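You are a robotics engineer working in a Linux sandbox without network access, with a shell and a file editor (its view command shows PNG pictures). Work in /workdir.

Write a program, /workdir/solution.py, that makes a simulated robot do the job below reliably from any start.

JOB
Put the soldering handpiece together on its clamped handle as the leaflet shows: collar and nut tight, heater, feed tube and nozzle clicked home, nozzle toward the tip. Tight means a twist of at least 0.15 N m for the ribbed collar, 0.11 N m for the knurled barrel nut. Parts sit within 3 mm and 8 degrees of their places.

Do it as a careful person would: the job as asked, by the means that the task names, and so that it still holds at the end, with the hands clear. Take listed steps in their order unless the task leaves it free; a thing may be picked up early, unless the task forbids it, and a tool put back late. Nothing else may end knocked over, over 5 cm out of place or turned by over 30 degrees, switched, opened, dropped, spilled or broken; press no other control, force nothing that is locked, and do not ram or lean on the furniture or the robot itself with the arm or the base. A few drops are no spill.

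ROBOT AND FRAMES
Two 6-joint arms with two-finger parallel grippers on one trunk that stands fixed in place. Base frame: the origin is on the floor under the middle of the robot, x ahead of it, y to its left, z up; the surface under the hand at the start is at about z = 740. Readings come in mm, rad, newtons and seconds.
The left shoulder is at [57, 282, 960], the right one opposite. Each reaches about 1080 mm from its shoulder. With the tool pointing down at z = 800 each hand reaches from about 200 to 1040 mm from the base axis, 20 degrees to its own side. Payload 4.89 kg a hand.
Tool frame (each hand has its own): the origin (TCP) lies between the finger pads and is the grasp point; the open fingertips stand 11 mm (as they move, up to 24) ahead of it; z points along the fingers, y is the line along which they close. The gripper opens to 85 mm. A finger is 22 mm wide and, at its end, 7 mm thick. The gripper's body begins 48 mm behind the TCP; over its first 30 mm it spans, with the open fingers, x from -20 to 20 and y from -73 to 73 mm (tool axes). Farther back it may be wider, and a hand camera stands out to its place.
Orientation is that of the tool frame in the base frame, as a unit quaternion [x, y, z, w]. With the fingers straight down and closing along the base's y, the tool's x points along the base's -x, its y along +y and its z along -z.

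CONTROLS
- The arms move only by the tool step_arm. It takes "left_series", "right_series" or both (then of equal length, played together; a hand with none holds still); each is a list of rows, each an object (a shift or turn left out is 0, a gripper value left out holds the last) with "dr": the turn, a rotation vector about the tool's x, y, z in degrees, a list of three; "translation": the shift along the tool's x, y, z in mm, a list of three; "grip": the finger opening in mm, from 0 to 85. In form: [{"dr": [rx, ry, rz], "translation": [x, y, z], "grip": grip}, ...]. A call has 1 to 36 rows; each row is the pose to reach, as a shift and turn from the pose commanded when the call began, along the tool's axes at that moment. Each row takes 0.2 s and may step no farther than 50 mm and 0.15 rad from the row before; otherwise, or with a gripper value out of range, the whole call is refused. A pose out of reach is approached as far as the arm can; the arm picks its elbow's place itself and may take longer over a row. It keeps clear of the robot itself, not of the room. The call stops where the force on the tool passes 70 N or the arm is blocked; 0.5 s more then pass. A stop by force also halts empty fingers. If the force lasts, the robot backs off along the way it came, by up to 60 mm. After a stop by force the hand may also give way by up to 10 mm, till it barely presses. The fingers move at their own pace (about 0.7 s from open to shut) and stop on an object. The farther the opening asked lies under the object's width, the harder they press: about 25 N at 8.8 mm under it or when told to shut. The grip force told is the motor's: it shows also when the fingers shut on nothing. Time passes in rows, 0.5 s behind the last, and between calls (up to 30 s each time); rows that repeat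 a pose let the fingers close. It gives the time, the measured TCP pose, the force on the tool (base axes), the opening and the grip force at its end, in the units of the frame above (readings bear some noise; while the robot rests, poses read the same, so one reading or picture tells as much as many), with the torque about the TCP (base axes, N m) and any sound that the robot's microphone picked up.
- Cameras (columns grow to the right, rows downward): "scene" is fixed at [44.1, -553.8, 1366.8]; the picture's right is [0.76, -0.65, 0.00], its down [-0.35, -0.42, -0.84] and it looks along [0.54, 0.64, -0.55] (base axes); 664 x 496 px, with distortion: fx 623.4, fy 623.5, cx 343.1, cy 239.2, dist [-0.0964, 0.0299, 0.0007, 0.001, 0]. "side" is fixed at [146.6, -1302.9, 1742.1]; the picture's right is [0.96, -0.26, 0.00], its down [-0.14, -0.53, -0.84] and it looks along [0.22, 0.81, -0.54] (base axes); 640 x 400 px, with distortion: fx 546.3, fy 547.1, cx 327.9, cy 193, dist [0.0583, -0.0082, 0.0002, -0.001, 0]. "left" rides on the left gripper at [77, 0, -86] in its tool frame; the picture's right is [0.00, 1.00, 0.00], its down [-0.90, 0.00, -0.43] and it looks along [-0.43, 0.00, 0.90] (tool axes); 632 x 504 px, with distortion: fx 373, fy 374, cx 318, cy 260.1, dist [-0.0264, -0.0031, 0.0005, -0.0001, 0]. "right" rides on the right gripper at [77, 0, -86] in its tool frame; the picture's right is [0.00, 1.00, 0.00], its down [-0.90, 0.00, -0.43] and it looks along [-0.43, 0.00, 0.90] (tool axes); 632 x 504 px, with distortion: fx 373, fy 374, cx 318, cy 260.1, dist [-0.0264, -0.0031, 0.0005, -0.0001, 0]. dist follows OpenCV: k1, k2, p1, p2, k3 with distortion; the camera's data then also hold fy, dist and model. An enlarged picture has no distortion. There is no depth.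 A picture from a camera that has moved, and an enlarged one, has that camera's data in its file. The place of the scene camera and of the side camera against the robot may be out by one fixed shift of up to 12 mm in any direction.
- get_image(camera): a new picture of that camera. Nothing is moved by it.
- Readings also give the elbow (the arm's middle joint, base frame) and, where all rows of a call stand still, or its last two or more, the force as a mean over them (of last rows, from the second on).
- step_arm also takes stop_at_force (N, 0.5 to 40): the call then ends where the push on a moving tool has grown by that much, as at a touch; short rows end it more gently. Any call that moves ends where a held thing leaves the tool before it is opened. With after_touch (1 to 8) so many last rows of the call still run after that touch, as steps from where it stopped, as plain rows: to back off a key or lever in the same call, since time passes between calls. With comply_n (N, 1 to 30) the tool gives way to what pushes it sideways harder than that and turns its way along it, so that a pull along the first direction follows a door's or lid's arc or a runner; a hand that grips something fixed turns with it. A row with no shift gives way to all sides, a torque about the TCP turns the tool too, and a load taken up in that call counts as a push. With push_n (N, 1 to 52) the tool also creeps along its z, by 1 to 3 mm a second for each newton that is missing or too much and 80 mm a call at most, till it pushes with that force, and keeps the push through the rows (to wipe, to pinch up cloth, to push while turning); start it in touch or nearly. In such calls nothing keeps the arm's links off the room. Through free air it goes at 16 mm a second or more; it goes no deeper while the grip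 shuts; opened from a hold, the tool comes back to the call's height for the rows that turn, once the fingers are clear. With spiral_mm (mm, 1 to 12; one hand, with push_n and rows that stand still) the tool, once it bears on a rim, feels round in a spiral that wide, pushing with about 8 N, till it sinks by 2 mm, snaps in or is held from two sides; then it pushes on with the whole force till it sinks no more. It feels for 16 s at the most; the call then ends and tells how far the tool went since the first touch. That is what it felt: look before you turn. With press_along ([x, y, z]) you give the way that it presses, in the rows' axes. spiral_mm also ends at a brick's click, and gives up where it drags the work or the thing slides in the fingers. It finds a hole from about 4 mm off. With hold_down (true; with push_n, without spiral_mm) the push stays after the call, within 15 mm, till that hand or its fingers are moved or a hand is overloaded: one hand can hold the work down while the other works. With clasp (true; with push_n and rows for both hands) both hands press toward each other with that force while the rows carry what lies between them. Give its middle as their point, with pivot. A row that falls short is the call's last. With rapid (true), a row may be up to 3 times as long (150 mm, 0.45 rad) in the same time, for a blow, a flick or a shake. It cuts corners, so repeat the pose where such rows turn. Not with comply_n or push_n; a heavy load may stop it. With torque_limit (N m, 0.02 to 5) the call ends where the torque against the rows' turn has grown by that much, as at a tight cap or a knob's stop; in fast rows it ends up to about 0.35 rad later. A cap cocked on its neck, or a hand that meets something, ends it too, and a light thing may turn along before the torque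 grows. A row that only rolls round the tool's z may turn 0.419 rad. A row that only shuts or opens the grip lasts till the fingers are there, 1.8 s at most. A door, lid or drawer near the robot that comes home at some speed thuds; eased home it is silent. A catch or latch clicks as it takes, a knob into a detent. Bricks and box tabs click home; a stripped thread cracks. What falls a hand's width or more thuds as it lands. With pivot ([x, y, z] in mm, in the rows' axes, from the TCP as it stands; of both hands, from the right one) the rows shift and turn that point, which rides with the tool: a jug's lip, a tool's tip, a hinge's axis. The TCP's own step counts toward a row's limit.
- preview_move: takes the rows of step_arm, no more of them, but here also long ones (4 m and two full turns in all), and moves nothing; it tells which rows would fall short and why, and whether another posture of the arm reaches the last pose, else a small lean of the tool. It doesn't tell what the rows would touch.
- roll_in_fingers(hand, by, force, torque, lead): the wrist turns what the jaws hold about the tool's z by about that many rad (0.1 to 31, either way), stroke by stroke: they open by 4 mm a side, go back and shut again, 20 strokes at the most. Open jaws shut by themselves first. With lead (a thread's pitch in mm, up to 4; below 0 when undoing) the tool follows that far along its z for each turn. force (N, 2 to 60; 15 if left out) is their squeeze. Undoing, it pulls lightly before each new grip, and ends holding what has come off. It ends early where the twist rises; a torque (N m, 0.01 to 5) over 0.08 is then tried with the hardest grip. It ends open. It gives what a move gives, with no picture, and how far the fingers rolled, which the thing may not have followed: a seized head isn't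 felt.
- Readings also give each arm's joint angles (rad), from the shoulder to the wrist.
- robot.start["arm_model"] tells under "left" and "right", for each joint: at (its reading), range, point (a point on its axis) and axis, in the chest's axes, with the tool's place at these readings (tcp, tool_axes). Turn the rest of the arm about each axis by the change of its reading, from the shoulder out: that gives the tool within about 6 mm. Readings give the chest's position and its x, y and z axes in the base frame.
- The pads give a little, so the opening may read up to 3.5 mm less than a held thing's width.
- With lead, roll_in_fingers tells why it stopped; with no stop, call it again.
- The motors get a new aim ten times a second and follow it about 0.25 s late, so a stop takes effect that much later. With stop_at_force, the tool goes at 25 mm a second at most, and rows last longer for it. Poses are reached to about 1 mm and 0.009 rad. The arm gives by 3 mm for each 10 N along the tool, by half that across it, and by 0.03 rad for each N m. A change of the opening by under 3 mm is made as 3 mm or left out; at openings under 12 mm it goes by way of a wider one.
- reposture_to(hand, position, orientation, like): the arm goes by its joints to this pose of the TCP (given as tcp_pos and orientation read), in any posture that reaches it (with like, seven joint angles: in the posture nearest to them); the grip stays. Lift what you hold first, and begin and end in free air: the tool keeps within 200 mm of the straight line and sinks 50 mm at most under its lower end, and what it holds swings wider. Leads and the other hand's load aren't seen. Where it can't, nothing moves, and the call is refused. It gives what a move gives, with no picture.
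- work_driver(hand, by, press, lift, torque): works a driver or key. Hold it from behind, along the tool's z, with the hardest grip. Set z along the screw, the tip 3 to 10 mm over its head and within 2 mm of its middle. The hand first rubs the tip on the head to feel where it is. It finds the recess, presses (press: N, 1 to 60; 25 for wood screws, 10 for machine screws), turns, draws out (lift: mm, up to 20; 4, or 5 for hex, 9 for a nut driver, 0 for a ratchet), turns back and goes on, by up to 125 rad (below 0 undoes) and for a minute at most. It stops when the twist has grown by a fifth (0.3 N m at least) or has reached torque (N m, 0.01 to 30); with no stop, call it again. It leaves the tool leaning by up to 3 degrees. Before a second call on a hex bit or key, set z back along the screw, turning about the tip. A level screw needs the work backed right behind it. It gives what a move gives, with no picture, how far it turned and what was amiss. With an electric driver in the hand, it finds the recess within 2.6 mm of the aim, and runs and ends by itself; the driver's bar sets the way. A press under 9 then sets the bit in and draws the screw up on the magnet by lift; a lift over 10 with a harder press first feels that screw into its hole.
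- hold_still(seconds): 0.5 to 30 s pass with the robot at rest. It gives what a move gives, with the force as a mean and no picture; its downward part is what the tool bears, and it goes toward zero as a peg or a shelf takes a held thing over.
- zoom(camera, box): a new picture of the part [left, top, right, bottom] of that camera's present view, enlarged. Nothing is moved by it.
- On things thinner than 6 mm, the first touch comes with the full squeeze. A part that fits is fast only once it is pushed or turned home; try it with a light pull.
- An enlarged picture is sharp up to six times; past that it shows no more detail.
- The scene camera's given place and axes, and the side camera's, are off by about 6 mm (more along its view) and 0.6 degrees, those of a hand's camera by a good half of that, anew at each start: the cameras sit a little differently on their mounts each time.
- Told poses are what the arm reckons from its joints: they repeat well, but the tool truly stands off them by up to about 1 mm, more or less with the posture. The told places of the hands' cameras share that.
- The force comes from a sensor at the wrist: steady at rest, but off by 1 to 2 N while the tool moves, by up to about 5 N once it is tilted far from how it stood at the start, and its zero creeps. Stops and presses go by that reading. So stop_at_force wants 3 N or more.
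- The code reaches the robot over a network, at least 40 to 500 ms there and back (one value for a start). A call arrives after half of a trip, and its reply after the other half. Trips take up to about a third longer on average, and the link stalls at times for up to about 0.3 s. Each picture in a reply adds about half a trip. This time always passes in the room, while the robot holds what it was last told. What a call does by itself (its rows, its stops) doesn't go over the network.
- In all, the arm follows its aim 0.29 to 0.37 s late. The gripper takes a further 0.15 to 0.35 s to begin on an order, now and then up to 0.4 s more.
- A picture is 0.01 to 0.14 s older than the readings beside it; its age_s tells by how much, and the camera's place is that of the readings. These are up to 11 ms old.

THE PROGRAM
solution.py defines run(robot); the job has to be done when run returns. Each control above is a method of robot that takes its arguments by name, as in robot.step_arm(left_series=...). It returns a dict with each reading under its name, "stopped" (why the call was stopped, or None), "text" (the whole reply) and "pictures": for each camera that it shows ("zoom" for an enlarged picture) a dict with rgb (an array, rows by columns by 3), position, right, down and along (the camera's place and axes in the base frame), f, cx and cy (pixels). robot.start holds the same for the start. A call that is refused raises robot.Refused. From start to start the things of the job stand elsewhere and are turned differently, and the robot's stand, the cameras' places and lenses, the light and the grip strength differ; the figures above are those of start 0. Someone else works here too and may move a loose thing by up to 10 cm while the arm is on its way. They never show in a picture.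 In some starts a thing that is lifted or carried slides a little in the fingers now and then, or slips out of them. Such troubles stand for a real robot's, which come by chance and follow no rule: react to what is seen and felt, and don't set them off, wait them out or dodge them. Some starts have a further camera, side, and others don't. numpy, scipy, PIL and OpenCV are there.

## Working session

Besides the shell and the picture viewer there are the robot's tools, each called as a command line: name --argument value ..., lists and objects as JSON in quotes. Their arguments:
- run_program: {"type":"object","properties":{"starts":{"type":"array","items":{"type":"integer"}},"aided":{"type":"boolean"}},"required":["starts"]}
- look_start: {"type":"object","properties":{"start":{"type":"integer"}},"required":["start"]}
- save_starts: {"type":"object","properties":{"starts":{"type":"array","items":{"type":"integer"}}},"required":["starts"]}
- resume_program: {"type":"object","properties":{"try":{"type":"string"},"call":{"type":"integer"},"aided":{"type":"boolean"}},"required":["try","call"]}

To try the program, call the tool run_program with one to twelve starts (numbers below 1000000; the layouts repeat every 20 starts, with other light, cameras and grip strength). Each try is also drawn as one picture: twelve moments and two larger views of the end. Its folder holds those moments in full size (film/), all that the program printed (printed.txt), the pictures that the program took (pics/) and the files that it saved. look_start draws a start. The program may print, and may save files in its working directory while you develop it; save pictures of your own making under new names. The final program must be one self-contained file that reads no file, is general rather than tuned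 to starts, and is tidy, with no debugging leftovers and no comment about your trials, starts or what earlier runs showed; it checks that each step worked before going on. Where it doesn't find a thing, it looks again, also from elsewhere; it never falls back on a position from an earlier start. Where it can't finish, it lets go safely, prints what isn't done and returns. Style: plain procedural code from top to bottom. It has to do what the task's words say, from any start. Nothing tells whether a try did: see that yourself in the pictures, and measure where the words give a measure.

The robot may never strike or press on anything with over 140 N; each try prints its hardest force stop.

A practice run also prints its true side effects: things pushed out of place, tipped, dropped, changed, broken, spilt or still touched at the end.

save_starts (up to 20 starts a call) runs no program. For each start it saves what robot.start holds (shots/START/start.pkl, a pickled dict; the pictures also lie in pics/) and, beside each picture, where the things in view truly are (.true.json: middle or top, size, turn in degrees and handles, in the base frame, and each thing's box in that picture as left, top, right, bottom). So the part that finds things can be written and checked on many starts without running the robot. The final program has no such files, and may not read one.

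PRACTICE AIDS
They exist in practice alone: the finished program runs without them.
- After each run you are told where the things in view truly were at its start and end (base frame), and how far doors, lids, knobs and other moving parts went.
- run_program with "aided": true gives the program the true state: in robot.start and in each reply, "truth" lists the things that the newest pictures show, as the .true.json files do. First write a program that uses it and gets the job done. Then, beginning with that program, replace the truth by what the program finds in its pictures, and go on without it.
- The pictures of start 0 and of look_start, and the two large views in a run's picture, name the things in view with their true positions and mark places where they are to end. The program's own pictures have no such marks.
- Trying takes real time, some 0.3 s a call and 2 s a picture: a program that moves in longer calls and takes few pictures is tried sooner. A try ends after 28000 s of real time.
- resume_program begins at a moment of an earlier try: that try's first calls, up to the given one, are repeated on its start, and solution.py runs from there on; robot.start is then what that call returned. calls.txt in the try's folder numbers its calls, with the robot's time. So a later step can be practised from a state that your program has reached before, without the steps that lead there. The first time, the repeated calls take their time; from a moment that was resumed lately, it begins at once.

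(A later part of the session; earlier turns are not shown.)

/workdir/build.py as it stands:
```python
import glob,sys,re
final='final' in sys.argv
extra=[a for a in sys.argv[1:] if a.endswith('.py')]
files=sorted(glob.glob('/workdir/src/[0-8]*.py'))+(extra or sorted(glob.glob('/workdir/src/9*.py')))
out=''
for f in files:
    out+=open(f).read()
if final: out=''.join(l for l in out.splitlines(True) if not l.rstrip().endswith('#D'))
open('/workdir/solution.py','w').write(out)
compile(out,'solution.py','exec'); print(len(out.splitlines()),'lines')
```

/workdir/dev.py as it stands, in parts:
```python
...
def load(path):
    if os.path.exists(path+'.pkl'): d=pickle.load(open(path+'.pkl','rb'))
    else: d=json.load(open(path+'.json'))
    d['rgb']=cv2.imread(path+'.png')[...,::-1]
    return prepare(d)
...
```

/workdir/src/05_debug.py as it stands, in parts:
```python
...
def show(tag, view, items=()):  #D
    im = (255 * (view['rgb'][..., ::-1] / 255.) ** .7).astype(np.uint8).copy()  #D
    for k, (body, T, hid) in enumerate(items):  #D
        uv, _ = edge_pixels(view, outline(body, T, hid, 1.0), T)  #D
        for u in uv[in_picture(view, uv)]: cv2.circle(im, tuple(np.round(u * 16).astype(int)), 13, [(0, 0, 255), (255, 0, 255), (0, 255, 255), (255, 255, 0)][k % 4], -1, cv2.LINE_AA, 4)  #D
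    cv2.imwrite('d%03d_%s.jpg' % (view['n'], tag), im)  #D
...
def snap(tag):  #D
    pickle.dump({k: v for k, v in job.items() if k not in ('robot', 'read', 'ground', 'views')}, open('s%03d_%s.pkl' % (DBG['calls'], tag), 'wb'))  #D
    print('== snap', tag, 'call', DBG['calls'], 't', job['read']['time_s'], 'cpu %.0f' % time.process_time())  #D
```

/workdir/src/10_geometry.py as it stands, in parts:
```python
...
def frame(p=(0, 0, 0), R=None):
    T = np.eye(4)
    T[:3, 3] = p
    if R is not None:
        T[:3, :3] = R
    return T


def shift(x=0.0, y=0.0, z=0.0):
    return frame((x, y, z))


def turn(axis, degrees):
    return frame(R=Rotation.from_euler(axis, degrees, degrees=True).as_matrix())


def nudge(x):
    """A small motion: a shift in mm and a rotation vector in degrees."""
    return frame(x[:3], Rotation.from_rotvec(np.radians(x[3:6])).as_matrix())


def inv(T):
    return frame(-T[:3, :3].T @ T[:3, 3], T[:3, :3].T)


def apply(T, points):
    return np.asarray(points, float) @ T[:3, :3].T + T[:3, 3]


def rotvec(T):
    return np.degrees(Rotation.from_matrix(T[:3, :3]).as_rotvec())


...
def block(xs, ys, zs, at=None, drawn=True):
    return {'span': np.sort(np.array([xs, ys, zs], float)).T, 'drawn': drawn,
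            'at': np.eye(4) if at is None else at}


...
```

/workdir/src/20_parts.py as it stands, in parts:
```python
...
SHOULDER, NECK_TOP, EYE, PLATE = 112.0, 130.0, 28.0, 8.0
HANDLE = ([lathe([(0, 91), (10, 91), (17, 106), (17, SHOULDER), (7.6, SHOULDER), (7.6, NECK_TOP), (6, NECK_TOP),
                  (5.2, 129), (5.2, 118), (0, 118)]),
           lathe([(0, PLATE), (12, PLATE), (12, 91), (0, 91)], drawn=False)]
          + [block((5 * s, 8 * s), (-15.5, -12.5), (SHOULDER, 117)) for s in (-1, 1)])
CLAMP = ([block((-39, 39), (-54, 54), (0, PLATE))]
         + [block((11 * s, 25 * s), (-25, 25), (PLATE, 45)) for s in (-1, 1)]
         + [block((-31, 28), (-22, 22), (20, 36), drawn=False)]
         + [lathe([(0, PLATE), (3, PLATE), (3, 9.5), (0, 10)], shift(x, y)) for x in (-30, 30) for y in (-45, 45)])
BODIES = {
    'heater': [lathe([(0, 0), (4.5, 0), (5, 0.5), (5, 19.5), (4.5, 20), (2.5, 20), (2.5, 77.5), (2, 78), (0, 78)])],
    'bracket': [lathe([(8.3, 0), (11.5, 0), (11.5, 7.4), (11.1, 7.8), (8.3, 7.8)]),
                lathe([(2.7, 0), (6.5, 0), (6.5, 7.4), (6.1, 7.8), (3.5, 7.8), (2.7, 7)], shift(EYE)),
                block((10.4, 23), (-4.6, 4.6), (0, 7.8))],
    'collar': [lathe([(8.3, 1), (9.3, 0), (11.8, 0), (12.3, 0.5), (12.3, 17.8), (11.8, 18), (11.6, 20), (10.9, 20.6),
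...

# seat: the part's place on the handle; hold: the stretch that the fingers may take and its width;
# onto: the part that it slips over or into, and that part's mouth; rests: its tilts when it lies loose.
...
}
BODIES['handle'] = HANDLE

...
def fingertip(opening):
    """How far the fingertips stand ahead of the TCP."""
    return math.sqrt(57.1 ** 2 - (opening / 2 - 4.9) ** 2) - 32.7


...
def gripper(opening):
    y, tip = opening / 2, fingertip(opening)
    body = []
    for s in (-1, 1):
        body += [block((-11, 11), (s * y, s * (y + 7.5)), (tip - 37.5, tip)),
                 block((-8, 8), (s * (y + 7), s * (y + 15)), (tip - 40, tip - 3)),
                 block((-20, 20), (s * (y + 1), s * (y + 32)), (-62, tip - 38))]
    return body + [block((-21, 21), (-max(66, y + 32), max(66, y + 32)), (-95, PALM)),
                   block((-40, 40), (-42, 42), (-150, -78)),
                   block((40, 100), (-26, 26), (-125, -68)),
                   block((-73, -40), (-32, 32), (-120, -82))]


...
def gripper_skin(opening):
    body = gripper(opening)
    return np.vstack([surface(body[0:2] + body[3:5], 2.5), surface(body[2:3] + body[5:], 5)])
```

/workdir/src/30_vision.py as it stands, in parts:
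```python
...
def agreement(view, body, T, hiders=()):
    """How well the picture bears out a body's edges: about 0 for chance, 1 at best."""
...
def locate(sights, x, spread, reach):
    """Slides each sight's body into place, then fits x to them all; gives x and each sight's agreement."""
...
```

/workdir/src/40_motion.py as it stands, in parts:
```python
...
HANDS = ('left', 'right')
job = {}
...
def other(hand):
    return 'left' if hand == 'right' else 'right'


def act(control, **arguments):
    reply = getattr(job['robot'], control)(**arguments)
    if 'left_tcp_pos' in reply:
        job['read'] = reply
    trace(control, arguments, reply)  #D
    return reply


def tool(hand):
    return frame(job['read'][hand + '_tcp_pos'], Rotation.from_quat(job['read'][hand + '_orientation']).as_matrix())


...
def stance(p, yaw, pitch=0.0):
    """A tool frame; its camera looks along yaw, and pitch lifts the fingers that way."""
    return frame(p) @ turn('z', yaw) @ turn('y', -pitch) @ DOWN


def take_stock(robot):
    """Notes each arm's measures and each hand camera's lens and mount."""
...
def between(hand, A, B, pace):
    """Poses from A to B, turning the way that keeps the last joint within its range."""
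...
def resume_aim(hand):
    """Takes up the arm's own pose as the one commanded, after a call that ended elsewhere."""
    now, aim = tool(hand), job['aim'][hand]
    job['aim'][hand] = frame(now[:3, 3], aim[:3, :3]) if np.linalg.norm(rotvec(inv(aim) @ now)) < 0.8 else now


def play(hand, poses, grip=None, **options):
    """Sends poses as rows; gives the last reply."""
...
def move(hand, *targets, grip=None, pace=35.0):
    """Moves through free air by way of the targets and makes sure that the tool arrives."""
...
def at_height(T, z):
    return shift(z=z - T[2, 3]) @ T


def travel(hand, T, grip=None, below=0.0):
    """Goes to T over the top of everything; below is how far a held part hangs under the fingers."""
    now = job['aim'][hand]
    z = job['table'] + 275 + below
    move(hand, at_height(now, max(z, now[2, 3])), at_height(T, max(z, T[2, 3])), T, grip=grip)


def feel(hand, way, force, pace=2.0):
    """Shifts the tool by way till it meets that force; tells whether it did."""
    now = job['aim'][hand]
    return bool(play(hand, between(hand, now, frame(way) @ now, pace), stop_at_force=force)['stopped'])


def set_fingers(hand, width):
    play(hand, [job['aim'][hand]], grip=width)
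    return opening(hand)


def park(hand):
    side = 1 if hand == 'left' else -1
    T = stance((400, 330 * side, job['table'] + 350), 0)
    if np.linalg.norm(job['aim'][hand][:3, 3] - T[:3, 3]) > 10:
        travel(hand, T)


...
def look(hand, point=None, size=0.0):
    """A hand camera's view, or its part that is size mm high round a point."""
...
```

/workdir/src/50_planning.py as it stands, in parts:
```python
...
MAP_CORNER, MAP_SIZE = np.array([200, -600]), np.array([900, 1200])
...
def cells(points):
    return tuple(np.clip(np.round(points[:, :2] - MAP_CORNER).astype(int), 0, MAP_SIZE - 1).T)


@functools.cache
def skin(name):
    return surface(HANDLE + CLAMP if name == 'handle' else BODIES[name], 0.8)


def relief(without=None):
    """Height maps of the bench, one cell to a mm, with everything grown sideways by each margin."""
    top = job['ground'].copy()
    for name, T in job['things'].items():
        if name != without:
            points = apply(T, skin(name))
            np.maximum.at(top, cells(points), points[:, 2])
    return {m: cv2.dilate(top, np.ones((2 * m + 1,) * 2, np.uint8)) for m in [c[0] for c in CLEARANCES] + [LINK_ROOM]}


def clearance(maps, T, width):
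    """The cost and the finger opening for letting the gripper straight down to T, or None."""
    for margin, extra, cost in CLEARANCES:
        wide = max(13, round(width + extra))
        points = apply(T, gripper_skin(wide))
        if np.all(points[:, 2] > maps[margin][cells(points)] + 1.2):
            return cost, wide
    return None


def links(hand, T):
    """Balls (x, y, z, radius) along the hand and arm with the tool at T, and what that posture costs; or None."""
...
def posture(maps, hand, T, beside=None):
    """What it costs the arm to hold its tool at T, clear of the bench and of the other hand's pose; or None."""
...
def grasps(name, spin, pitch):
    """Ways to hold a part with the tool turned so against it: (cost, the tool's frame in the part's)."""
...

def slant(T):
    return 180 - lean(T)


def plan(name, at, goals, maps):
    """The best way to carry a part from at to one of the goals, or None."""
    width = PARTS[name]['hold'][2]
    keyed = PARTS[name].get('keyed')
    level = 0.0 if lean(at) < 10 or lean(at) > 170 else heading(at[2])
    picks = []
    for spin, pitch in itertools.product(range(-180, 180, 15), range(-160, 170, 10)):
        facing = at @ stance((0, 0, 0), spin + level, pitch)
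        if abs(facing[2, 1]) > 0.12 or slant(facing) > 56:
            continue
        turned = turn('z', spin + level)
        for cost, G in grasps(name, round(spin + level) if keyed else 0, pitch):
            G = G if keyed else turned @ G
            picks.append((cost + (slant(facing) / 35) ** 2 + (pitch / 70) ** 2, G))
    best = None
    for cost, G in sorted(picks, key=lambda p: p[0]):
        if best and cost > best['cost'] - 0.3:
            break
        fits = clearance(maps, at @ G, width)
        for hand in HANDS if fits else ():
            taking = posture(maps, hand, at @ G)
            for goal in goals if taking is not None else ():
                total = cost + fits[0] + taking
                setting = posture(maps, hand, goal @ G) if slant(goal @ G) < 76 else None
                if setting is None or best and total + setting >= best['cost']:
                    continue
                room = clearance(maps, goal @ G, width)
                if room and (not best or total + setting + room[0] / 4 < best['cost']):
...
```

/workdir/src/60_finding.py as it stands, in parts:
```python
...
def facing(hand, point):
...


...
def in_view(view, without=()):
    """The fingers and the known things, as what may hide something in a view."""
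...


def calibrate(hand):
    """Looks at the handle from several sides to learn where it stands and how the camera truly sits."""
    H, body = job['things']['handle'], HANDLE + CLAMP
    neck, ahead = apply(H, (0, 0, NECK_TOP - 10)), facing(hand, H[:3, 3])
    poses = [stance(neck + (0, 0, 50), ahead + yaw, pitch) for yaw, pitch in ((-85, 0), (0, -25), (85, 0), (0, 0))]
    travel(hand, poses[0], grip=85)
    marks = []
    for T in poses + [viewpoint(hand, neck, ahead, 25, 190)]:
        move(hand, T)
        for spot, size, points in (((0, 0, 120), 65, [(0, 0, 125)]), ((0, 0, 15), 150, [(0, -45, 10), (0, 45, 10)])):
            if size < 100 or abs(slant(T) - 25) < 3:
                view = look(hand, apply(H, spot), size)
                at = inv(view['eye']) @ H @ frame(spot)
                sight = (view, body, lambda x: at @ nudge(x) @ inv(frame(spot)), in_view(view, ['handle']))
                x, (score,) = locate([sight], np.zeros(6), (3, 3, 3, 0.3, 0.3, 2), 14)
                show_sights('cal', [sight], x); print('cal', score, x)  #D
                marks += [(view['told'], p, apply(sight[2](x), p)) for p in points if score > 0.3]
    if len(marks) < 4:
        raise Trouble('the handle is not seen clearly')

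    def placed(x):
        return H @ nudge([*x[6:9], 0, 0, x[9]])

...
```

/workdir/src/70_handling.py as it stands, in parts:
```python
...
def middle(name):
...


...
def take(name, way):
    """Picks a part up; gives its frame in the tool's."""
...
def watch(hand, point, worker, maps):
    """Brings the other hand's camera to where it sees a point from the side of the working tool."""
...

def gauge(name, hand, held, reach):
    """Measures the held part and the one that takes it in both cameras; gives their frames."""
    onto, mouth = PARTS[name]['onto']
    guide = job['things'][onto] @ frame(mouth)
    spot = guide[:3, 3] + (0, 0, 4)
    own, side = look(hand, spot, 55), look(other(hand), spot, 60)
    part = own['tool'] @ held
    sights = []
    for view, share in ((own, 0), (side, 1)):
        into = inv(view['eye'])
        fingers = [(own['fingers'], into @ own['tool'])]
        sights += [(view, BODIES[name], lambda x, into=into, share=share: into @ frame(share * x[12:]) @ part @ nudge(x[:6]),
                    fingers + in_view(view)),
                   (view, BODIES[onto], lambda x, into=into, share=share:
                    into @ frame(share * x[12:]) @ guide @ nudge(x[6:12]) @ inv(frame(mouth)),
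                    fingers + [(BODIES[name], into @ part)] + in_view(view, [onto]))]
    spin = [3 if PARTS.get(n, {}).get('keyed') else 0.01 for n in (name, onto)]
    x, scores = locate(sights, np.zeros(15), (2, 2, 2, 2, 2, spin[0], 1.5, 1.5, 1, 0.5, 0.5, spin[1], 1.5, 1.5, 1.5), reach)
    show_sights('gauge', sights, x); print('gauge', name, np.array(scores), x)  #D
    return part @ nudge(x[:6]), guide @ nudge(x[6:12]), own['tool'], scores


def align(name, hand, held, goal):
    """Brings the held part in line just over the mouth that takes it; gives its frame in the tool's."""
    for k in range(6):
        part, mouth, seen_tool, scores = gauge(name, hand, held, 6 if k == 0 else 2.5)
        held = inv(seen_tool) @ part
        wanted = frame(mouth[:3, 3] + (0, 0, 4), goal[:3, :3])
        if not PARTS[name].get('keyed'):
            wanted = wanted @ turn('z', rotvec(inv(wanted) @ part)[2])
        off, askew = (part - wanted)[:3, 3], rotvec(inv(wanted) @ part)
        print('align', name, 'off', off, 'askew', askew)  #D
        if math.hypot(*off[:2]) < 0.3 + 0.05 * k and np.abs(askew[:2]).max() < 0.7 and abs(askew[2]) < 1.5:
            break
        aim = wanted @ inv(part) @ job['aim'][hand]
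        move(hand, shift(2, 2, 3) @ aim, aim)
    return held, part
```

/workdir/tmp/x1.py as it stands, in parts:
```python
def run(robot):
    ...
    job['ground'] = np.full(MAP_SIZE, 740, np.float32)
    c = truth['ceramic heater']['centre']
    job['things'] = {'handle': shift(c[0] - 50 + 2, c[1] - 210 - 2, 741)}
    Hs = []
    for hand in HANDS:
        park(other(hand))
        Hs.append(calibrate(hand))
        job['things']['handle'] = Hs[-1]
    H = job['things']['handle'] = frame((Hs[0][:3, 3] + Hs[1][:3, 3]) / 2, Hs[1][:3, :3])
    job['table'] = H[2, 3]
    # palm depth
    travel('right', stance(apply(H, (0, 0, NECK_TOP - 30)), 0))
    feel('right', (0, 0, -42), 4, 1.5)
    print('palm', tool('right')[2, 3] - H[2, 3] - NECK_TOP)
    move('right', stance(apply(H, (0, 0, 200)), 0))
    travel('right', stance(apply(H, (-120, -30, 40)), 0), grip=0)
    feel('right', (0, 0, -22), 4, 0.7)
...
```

View /workdir/tmp/m.png

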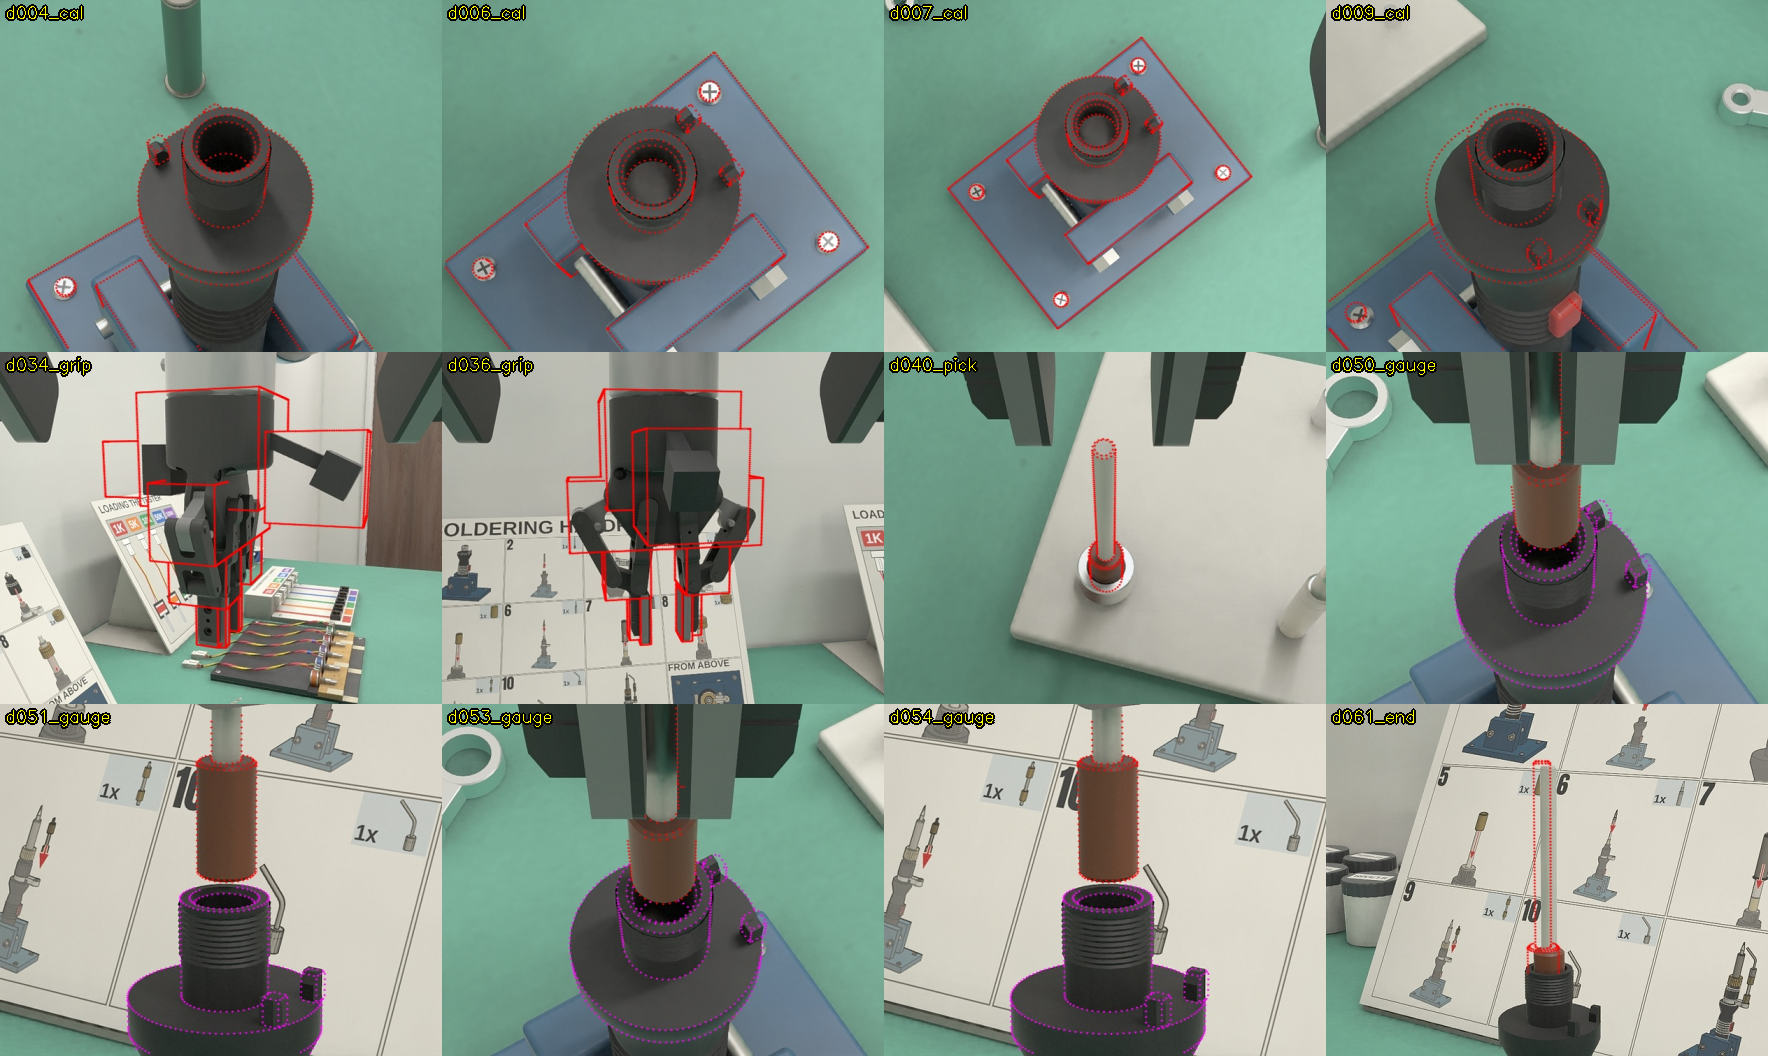

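```bash
cd /workdir && python - <<'E'
import re
s=open('src/20_parts.py').read()
a=s.index('# seat: the part'); b=s.index("BODIES['handle']")
s=s[:a]+'''# seat: the part's place on the handle; hold: the stretch that the fingers may take, and its width;
# mouths: what it passes on its way down, where, and how closely in line; rests: its tilts when it lies loose.
OVER_HEATER = ('heater', (0, 0, 78), 0.3)
PARTS = {
    'heater': dict(seat=shift(z=116), hold=(22, 46, 5), mouths=[('handle', (0, 0, NECK_TOP), 0.3)], clicks=True,
                   rests=(0, 90)),
    'bracket': dict(seat=shift(z=SHOULDER) @ turn('z', -90), hold=(0, 7.6, 23), keyed=True, rests=(0,),
                    mouths=[('heater', (0, 0, 78), 1.5), ('handle', (0, 0, NECK_TOP), 0.3)]),
    'collar': dict(seat=shift(z=120), hold=(0.5, 17.5, 24.8), mouths=[OVER_HEATER], twist=0.15, thread=10,
                   rests=(110, 0, 90)),
    'spacer': dict(seat=shift(z=151), hold=(3, 14.5, 9), mouths=[OVER_HEATER], rests=(0, 90)),
    'tip': dict(seat=shift(z=166), hold=(16, 31, 9), mouths=[OVER_HEATER], rests=(0, 90)),
    'barrel': dict(seat=shift(z=151), hold=(22, 44, 12.7), mouths=[('tip', (0, 0, 56.5), 0.3)], rests=(0, 89, 180)),
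    'nut': dict(seat=shift(z=142.6), hold=(3, 14.4, 23), twist=0.11, thread=8, rests=(0, 90, 180),
                mouths=[('tip', (0, 0, 56.5), 1.5), ('barrel', (0, 0, 49.5), 0.3)]),
    'tube': dict(seat=shift(0, -EYE, SHOULDER), hold=(42, 55, 10.2), mouths=[('bracket', (EYE, 0, 7.8), 0.3)],
                 clicks=True, rests=(0, 90)),
    'nozzle': dict(seat=shift(0, -EYE, 168) @ turn('z', 90), hold=(2, 13, 10.2), mouths=[('tube', (0, 0, 63.6), 0.3)],
                   clicks=True, keyed=True, rests=(0, 90)),
}
'''+s[b:]
s=s.replace("(5.2, 118), (0, 118)","(5.2, 116), (0, 116)")
s=s.replace("block((5 * s, 8 * s), (-15.5, -12.5), (SHOULDER, 117))","block((5 * s, 8 * s), (-14.8, -11.8), (SHOULDER, 117))")
s=s.replace("block((40, 100), (-26, 26), (-125, -68)),","block((40, 100), (-20, 20), (-130, -72)),").replace("block((-73, -40), (-32, 32), (-120, -82))","block((-60, -40), (-28, 28), (-118, -82))")
s=s.replace("- 32.7","- 33.2")
s=s.replace("block((11 * s, 25 * s), (-25, 25), (PLATE, 45))","block((11 * s, 25.5 * s), (-25.5, 25.5), (PLATE, 47), drawn=False)")
open('src/20_parts.py','w').write(s)

s=open('src/40_motion.py').read()
s=s.replace('''    now = job['aim'][hand]
    return bool(play(hand, between(hand, now, frame(way) @ now, pace), stop_at_force=force)['stopped'])
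''','''    start, way = job['aim'][hand], np.array(way, float)
    if not play(hand, between(hand, start, frame(way) @ start, pace), stop_at_force=force)['stopped']:
        return False
    job['aim'][hand] = frame(way * ((tool(hand) - start)[:3, 3] @ way) / (way @ way)) @ start
    return True
''')
open('src/40_motion.py','w').write(s)

s=open('src/60_finding.py').read()
s=s.replace("H, body = job['things']['handle'], HANDLE + CLAMP","H = job['things']['handle']")
s=s.replace("for spot, size, points in (((0, 0, 120), 65, [(0, 0, 125)]), ((0, 0, 15), 150, [(0, -45, 10), (0, 45, 10)])):",
"for body, spot, size, points in ((HANDLE, (0, 0, 120), 65, [(0, 0, 125)]),\n                                         (CLAMP, (0, 0, 15), 160, [(0, -45, 10), (0, 45, 10)])):")
s=s.replace("if size < 100 or abs(slant(T) - 25) < 3:","if body is HANDLE or T is poses[1]:")
s=s.replace("in_view(view, ['handle']))\n","in_view(view, ['handle'] if body is HANDLE else []))\n")
s=s.replace("(3, 3, 3, 0.3, 0.3, 2), 14)","(3, 3, 3, 0.3, 0.3, 0.3 if body is HANDLE else 3), 14)")
open('src/60_finding.py','w').write(s)

s=open('src/70_handling.py').read()
s=s.replace("def gauge(name, hand, held, reach):","def gauge(name, hand, held, onto, mouth, reach):").replace("    onto, mouth = PARTS[name]['onto']\n","")
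a=s.index('def align')
s=s[:a]+'''def align(name, hand, held, goal, onto, mouth, within):
    """Brings the held part in line just over a mouth; gives its frame in the tool's."""
    for k in range(6):
        part, guide, seen_tool, scores = gauge(name, hand, held, onto, mouth, 6 if k == 0 else 2.5)
        held = inv(seen_tool) @ part
        wanted = frame(guide[:3, 3] + (0, 0, 4), goal[:3, :3])
        if not PARTS[name].get('keyed'):
            wanted = wanted @ turn('z', rotvec(inv(wanted) @ part)[2])
        off, askew = (part - wanted)[:3, 3], rotvec(inv(wanted) @ part)
        print('align', name, 'off', off, 'askew', askew)  #D
        if math.hypot(*off[:2]) < within + 0.05 * k and np.abs(askew[:2]).max() < 0.7 and abs(askew[2]) < 1.5:
            break
        aim = wanted @ inv(part) @ job['aim'][hand]
        move(hand, shift(1.5, 1.5, 2) @ aim, aim)
    return held


def height_over_seat(name, T):
    return T[2, 3] - (job['things']['handle'] @ PARTS[name]['seat'])[2, 3]


def examine(name, hand, expected):
    """Looks at a part on the handle; gives its frame there, measured against the handle, and the agreement."""
    H = job['things']['handle']
    top = apply(expected, 2 * middle(name))
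    view = look(hand, (top + apply(H, (0, 0, 100))) / 2, top[2] - H[2, 3] - 75)
    into, hiders = inv(view['eye']), in_view(view, [name, 'handle'])
    base = (view, HANDLE, lambda x: into @ frame(x) @ H, hiders + [(BODIES[name], into @ expected)])
    x, _ = locate([base], np.zeros(3), (1.5, 1.5, 1.5), 4)
    into = into @ frame(x)
    sight = (view, BODIES[name], lambda y: into @ expected @ nudge(y), in_view(dict(view, eye=inv(into)), [name]))
    y, (score,) = locate([sight], np.zeros(6), (0.4, 0.4, 6, 1, 1, 3 if PARTS[name].get('keyed') else 0.01), 8)
    show('exam', view, [(HANDLE, base[2](x), base[3]), (BODIES[name], sight[2](y), sight[3])]); print('examine', name, score, x, y)  #D
    return expected @ nudge(y), score
'''
open('src/70_handling.py','w').write(s)
E
cat > tmp/x2.py <<'E'


TRUE = {'heater': 'ceramic heater', 'bracket': 'feed bracket', 'collar': 'ribbed collar', 'spacer': 'brass spacer', 'tip': 'soldering tip',
        'barrel': 'steel barrel', 'nut': 'knurled barrel nut', 'tube': 'feed tube', 'nozzle': 'bent nozzle'}

def aided_start(robot):
    take_stock(robot)
    truth = {t['name']: t for t in robot.start['truth']}
    job['table'] = 740.0
    job['ground'] = np.full(MAP_SIZE, 740, np.float32)
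    c = truth['ceramic heater']['centre']
    job['things'] = {'handle': shift(c[0] - 50 + 2, c[1] - 210 - 2, 741)}
    Hs = []
    for hand in HANDS:
        park(other(hand))
        Hs.append(calibrate(hand))
        job['things']['handle'] = Hs[-1]
    H = job['things']['handle'] = frame((Hs[0][:3, 3] + Hs[1][:3, 3]) / 2, Hs[1][:3, :3])
    job['table'] = H[2, 3]
    for n, tn in TRUE.items():
        t = truth[tn]
        T = frame(t['centre']) @ turn('z', t['yaw'] if n == 'bracket' else 0) @ frame(-middle(n))
        if n == 'bracket': T = T @ shift(-11.5)
        if n == 'nozzle': T = shift(t['centre'][0] + 9, t['centre'][1], 748) @ turn('z', 180)
        if n == 'collar': T = frame(t['centre']) @ turn('z', 34) @ turn('y', 110) @ shift(z=-16)
        else: T[2, 3] = t['foot_top_z'][0] + H[2, 3] - 740
        job['things'][n] = T
    snap('calibrated')

def lower(name, way, held, maps):
    hand, H = way['hand'], job['things']['handle']
    for k, (onto, mouth, within) in enumerate(PARTS[name]['mouths']):
        spot = apply(job['things'][onto], mouth) + (0, 0, 5)
        hover = frame(spot, way['goal'][:3, :3]) @ inv(held)
        if k == 0:
            travel(hand, shift(z=4) @ hover, below=45)
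        else:
            feel(hand, (0, 0, hover[2, 3] - job['aim'][hand][2, 3]), 4, 4)
        watch(other(hand), spot, hover, maps)
        held = align(name, hand, held, way['goal'], onto, mouth, within)
    snap('aligned_' + name)
    r = feel(hand, (0, 0, -12), 4, 1)
    if not r:
        r = feel(hand, (0, 0, -height_over_seat(name, tool(hand) @ held) - 4), 4, 2)
    print('depth', name, r, height_over_seat(name, tool(hand) @ held))
    return held

def do(name):
    H = job['things']['handle']
    maps = relief(name)
    seat = H @ PARTS[name]['seat'] @ shift(z=PARTS[name].get('thread', 0))
    t = time.process_time()
    way = plan(name, job['things'][name], [seat @ turn('z', a) for a in range(0, 1 if PARTS[name].get('keyed') else 360, 15)], maps)
    print(name, way['hand'], way['cost'], 'slant', slant(job['things'][name] @ way['grasp']), slant(way['goal'] @ way['grasp']), inv(way['grasp'])[:3, 3], way['open_to_take'], way['open_to_leave'], time.process_time() - t)
    hand = way['hand']
    held = take(name, way)
    held = lower(name, way, held, maps)
    if PARTS[name].get('clicks'):
        feel(hand, (0, 0, -12), 25, 0.5)
        print('depth', height_over_seat(name, tool(hand) @ held))
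    expected = at_height(way['goal'], (tool(hand) @ held)[2, 3])
    set_fingers(hand, way['open_to_leave'])
    move(hand, at_height(job['aim'][hand], H[2, 3] + 275))
    T, score = examine(name, other(hand), expected)
    print('over seat', name, height_over_seat(name, T))
    job['things'][name] = at_height(seat, T[2, 3])
    snap('placed_' + name)
    return hand

def run(robot):
    aided_start(robot)
    for name in ('heater', 'bracket', 'collar'):
        hand = do(name)
    H = job['things']['handle']
    T = stance(apply(H, (0, 0, 128 + fingertip(25))), facing(hand, H[:3, 3]))
    travel(hand, shift(z=50) @ T, grip=36)
    feel(hand, (0, 0, -50), 5, 4)
    snap('toscrew')
    for k in range(4):
        r = act('roll_in_fingers', hand=hand, by=12.56, torque=0.2, lead=0.5)
        print(r['text'])
        resume_aim(hand)
        P, score = examine('collar', other(hand), job['things']['collar'])
        print('over seat', height_over_seat('collar', P))
        job['things']['collar'] = at_height(job['things']['collar'], P[2, 3])
        move(hand, T)
E
python build.py tmp/x2.py
```

```text
992 lines
```

run_program --starts '[13]' --aided true

```text
start 13: the program crashed; ended at 88 s after 46 calls; force stops 0; side effects: none; picture: runs/012_start13/film.png
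truly, at the start (base frame, mm): feed bracket middle [689.0, 36.0, 744.0], turned 124.0 degrees; brass spacer middle [411.0, -28.0, 747.0], turned 52.0 degrees; soldering tip middle [550.0, 240.0, 776.0], turned 90.0 degrees; steel barrel middle [513.0, -67.0, 765.0], turned -5.0 degrees; ceramic heater middle [610.0, 240.0, 787.0], turned -90.0 degrees; ribbed collar middle [684.0, -20.0, 753.0], turned 78.0 degrees; knurled barrel nut middle [550.0, -155.0, 747.0], turned 63.0 degrees; feed tube middle [625.0, -100.0, 780.0], turned -90.0 degrees; bent nozzle middle [616.0, -160.0, 772.0], turned 0.0 degrees; orange-banded potentiometer middle [529.0, -313.0, 761.0], turned -90.0 degrees; leaflet middle [832.0, 88.0, 873.0], turned -90.0 degrees; blue-banded potentiometer middle [529.0, -359.0, 761.0], turned -90.0 degrees; orange-sleeved lead middle [637.0, -313.0, 760.0]; blue-sleeved lead middle [637.0, -359.0, 760.0]; purple-banded potentiometer middle [529.0, -405.0, 761.0], turned -90.0 degrees; tub of rivets middle [871.0, 409.0, 769.0], turned -77.0 degrees
truly, at the end (base frame, mm): feed bracket middle [689.0, 36.0, 744.0], turned 124.0 degrees; brass spacer middle [411.0, -28.0, 747.0], turned 52.0 degrees; soldering tip middle [550.0, 240.0, 776.0], turned 90.0 degrees; steel barrel middle [513.0, -67.0, 765.0], turned -5.0 degrees; ceramic heater middle [560.0, 30.0, 895.0], turned -45.0 degrees; ribbed collar middle [684.0, -20.0, 753.0], turned 78.0 degrees; knurled barrel nut middle [550.0, -155.0, 747.0], turned 63.0 degrees; feed tube middle [625.0, -100.0, 780.0], turned -90.0 degrees; bent nozzle middle [616.0, -160.0, 772.0], turned 0.0 degrees; leaflet middle [832.0, 88.0, 873.0], turned -90.0 degrees; orange-banded potentiometer middle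 [529.0, -313.0, 761.0], turned -90.0 degrees; blue-banded potentiometer middle [529.0, -359.0, 761.0], turned -90.0 degrees; orange-sleeved lead middle [637.0, -313.0, 760.0]
61  0.03  0.14  0.11 -0.05]
cal 0.7268599309088294 [-1.67  0.24  0.12  0.18 -0.14 -0.  ]
cal 0.6735452124505505 [-1.25  0.26 -0.2   0.08 -0.19 -0.06]
calibrated right [-2.41  2.1   0.33  0.53 -0.11  0.08  0.86 -1.22 -0.09  0.25] [560.84  29.53 739.98] 0.05828112738035409 [-0.04  0.25 -0.   -0.26  0.62  0.02  0.03 -0.28  0.19 -0.18 -0.47  0.05 -0.19  0.18  0.03 -0.25  0.05  0.05  0.79 -0.19  0.04]
== snap calibrated call 26 t 46.0 cpu 5
heater left 0.2931932248573166 slant 0.0 0.0 [ 0.   -0.   53.85] 19 19 0.6791079789999994
confirm heater 0.768244822242136 [0.14 0.98 0.  ]
   #31 t=61 step_arm {'left_series': 13, 'stop_at_force': 6} [610.6, 240.9, 801.9] F [0.0, -0.3, 0.4] w 19.1 | 
gauge heater [0.78 0.74 0.72 0.72] [ 1.03 -1.2   0.38  0.02  0.86  0.   -0.49  0.49  0.08  0.02  0.14  0.    1.06 -1.35 -0.14]
align heater off [1.52 0.   5.32] askew [ 0.24  0.91 -0.  ]
gauge heater [0.78 0.73 0.76 0.73] [ 0.02  0.06  0.09  0.   -0.05  0.   -0.65  0.7   0.02 -0.    0.17  0.    1.26 -1.5  -0.21]
align heater off [-0.15  0.09  0.48] askew [ 0.01 -0.23 -0.  ]
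== snap aligned_heater call 40 t 73.3 cpu 8
   #41 t=77 step_arm {'left_series': 12, 'stop_at_force': 4} [558.0, 29.7, 915.9] F [-0.6, -0.2, 0.4] w 4.8 | 
   #42 t=79 step_arm {'left_series': 6, 'stop_at_force': 4} [558.3, 29.7, 911.0] F [0.1, 0.3, 1.1] w 4.8 | stopped in row 5 (left hand): the force on the tool changed by as much as was asked; the commanded pose now lies on the row's line, as far along as the tool got
depth heater True 1.592737016359365
   #43 t=84 step_arm {'left_series': 24, 'stop_at_force': 25} [558.7, 29.3, 909.0] F [-4.1, 3.3, 23.1] w 4.8 | heard: snap
depth -0.39935293714222553
examine heater 0.7328505031769921 [ 0.61 -0.94 -0.15] [-0.03  0.03  0.48  0.06  0.14 -0.  ]
over seat heater 0.08380127960015216
== snap placed_heater call 46 t 87.7 cpu 8
Traceback (most recent call last):
  File "solution.py", line 979, in run
    hand = do(name)
  File "solution.py", line 960, in do
    print(name, way['hand'], way['cost'], 'slant', slant(job['things'][name] @ way['grasp']), slant(way['goal'] @ way['grasp']), inv(way['grasp'])[:3, 3], way['open_to_take'], way['open_to_leave'], time.process_time() - t)
                ~~~^^^^^^^^
TypeError: 'NoneType' object is not subscriptable
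```

```bash
cd /workdir && cat >> dev.py <<'E'
def restore(path):
    job.update(pickle.load(open(glob.glob(path)[0],'rb')))
    if 'ground' not in job: job['ground']=np.full(MAP_SIZE,job['table'],np.float32)
E
python - <<'E'
exec(open('/workdir/dev.py').read())
restore('/workdir/runs/012*/s046*')
name='bracket'
maps=relief(name); at=job['things'][name]; seat=job['things']['handle']@PARTS[name]['seat']
for spin in (0,180):
  for pitch in (-30,-20,0,20,30,40):
    g=grasps(name,spin,pitch)
    print(spin,pitch,len(g),[(round(c,2),round(apply(G,[(-11,0,fingertip(23)),(11,0,fingertip(23))])[:,2].min(),1),clearance(maps,at@G,23),clearance(maps,seat@G,23)) for c,G in g[:4]])
E
```

```text
0 -30 57 [(np.float64(1.27), np.float64(-0.9), None, None), (np.float64(1.34), np.float64(-1.8), None, None), (np.float64(1.35), np.float64(-3.4), None, None), (np.float64(1.38), np.float64(-4.3), None, None)]
0 -20 57 [(np.float64(1.13), np.float64(-2.8), None, None), (np.float64(1.15), np.float64(-1.8), None, None), (np.float64(1.2), np.float64(-0.1), None, None), (np.float64(1.21), np.float64(-1.1), None, None)]
0 0 57 [(np.float64(0.53), np.float64(0.8), (0.4, 34), None), (np.float64(0.54), np.float64(1.8), (0.4, 34), None), (np.float64(0.65), np.float64(-0.2), None, None), (np.float64(0.67), np.float64(2.8), (0.4, 34), None)]
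0 20 57 [(np.float64(1.13), np.float64(-2.8), None, None), (np.float64(1.15), np.float64(-1.8), None, None), (np.float64(1.2), np.float64(-0.1), None, None), (np.float64(1.21), np.float64(-1.1), None, None)]
0 30 57 [(np.float64(1.27), np.float64(-0.9), None, None), (np.float64(1.34), np.float64(-1.8), None, None), (np.float64(1.35), np.float64(-3.4), None, None), (np.float64(1.38), np.float64(-4.3), None, None)]
0 40 57 [(np.float64(1.37), np.float64(-1.6), None, None), (np.float64(1.45), np.float64(-0.8), None, None), (np.float64(1.46), np.float64(-2.4), None, None), (np.float64(1.53), np.float64(-3.1), None, None)]
180 -30 57 [(np.float64(1.27), np.float64(-0.9), None, None), (np.float64(1.34), np.float64(-1.8), None, None), (np.float64(1.35), np.float64(-3.4), None, None), (np.float64(1.38), np.float64(-4.3), None, None)]
180 -20 57 [(np.float64(1.13), np.float64(-2.8), None, None), (np.float64(1.15), np.float64(-1.8), None, None), (np.float64(1.2), np.float64(-0.1), None, None), (np.float64(1.21), np.float64(-1.1), None, None)]
180 0 57 [(np.float64(0.53), np.float64(0.8), (0.4, 34), None), (np.float64(0.54), np.float64(1.8), (0.4, 34), None), (np.float64(0.65), np.float64(-0.2), None, None), (np.float64(0.67), np.float64(2.8), (0.4, 34), None)]
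180 20 57 [(np.float64(1.13), np.float64(-2.8), None, None), (np.float64(1.15), np.float64(-1.8), None, None), (np.float64(1.2), np.float64(-0.1), None, None), (np.float64(1.21), np.float64(-1.1), None, None)]
180 30 57 [(np.float64(1.27), np.float64(-0.9), None, None), (np.float64(1.34), np.float64(-1.8), None, None), (np.float64(1.35), np.float64(-3.4), None, None), (np.float64(1.38), np.float64(-4.3), None, None)]
180 40 57 [(np.float64(1.37), np.float64(-1.6), None, None), (np.float64(1.45), np.float64(-0.8), None, None), (np.float64(1.46), np.float64(-2.4), None, None), (np.float64(1.53), np.float64(-3.1), None, None)]
```

```bash
cd /workdir && python - <<'E'
exec(open('/workdir/dev.py').read())
restore('/workdir/runs/012*/s046*')
name='bracket'
maps=relief(name); at=job['things'][name]; seat=job['things']['handle']@PARTS[name]['seat']
for spin in (0,180):
  for pitch in (-30,-20,20,30,40):
    g=grasps(name,spin,pitch)
    print(spin,pitch,[(round(float(c),2),round(float(apply(G,[(-11,0,fingertip(23)),(11,0,fingertip(23))])[:,2].min()),1),clearance(maps,at@G,23),clearance(maps,seat@G,23),[posture(maps,h,T@G) for h in HANDS for T in (at,seat)]) for c,G in g if clearance(maps,seat@G,23)][:3])
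G=[G for c,G in grasps(name,0,30) if apply(G,[(-11,0,fingertip(23)),(11,0,fingertip(23))])[:,2].min()>1.3][0]
q=gripper_skin(28); p=apply(seat@G,q); bad=p[:,2]<=maps[2][cells(p)]+1.2
print(q[bad],p[bad],maps[2][cells(p)][bad])
E
```

```text
0 -30 []
0 -20 []
0 20 []
0 30 []
0 40 []
180 -30 []
180 -20 []
180 20 []
180 30 []
180 40 []Traceback (most recent call last):
  File "<stdin>", line 9, in <module>
IndexError: list index out of range
```

```bash
cd /workdir && python - <<'E'
s=open('src/50_planning.py').read()
a=s.index('@functools.cache\ndef grasps'); b=s.index('def slant')
s=s[:a]+'''@functools.cache
def grasps(name, pitch):
    """Ways to lay the pads on a part with the tool pitched so against its axis: (cost, the tool's frame in the part's)."""
    low, high, width = PARTS[name]['hold']
    tip, found = fingertip(width), []
    axis = np.outer(np.arange(low, high, 0.25), (0, 0, 1))
    pitched = stance((0, 0, (low + high) / 2), 0, pitch)
    for aside, depth in itertools.product((0, -3, 3, -6, 6), [*np.arange(-1, 4, 0.5), *np.arange(4, 20, 1.5)]):
        G = pitched @ shift(-aside, 0, depth - tip)
        q = apply(inv(G), axis)
        held = q[(np.abs(q[:, 0]) < 9.5) & (q[:, 2] < tip) & (q[:, 2] > tip - 30)]
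        if len(held) >= 16:
            lowest = apply(G, [(-11, 0, tip), (11, 0, tip)])[:, 2].min()
            found.append(((max(0, min(12, high - low) - len(held) / 4) / 4) ** 2 + (held[:, 0].mean() / 10) ** 2
                          + ((tip - held[:, 2].mean() - 8) / 12) ** 2 + max(0, 3 - lowest) / 6, G))
    return found


def pinches(name, G):
    """Whether the shut gripper would touch the part anywhere but at the stretch that it is to hold."""
    p, slack = apply(inv(G), skin(name)[::5]), np.array([1.5, -0.4, 1.5])
    return any(np.all((p > s['span'][0] - slack) & (p < s['span'][1] + slack), axis=1).any()
               for s in gripper(PARTS[name]['hold'][2]))


'''+s[b:]
s=s.replace('''        turned = turn('z', spin + level)
        for cost, G in grasps(name, round(spin + level) if keyed else 0, pitch):
            G = G if keyed else turned @ G
            picks.append((cost + (slant(facing) / 35) ** 2 + (pitch / 70) ** 2, G))
''','''        turned, extra = turn('z', spin + level), (slant(facing) / 35) ** 2 + (pitch / 70) ** 2
        picks += [(cost + extra, turned @ G) for cost, G in grasps(name, pitch)]
''')
s=s.replace("    keyed = PARTS[name].get('keyed')\n","")
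s=s.replace("for hand in HANDS if fits else ():","for hand in HANDS if fits and not pinches(name, G) else ():")
open('src/50_planning.py','w').write(s)
E
cat > tmp/p1.py <<'E'
exec(open('/workdir/dev.py').read())
restore('/workdir/runs/012*/s046*')
H=job['things']['handle']
for name in list(PARTS)[1:]:
    t=time.process_time()
    maps=relief(name); at=job['things'][name]; seat=H@PARTS[name]['seat']
    way=plan(name,at,[seat@shift(z=PARTS[name].get('thread',0))@turn('z',a) for a in range(0,1 if PARTS[name].get('keyed') else 360,15)],maps)
    if way: print(name, way['hand'], round(way['cost'],2), 'slant', slant(job['things'][name] @ way['grasp']), slant(way['goal'] @ way['grasp']), inv(way['grasp'])[:3, 3], way['open_to_take'], way['open_to_leave'], time.process_time() - t)
    else: print(name,None, time.process_time() - t)
    job['things'][name]=seat
E
python tmp/p1.py
```

```text
bracket left 3.44 slant 30.0 30.0 [ 7.9  -0.   25.81] 37 34 20.777237495
collar None 4.970324789999999
spacer left 0.32 slant 0.0 0.0 [ 0.    0.   27.15] 23 20 0.5762955830000003
tip left 0.28 slant 0.0 0.0 [ 0.   0.  38.9] 23 20 0.5055221089999975
barrel left 0.28 slant 0.0 0.0 [ 0.    0.   51.38] 27 24 0.444123354000002
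nut right 0.31 slant 0.0 0.0 [ 0.    0.   26.72] 37 37 0.4586462150000017
tube right 0.33 slant 0.0 0.0 [ 0.  -0.  63.9] 24 21 2.384945793
nozzle right 1.08 slant 0.0 0.0 [ 3.   0.  27.4] 24 21 1.1973791550000001
```

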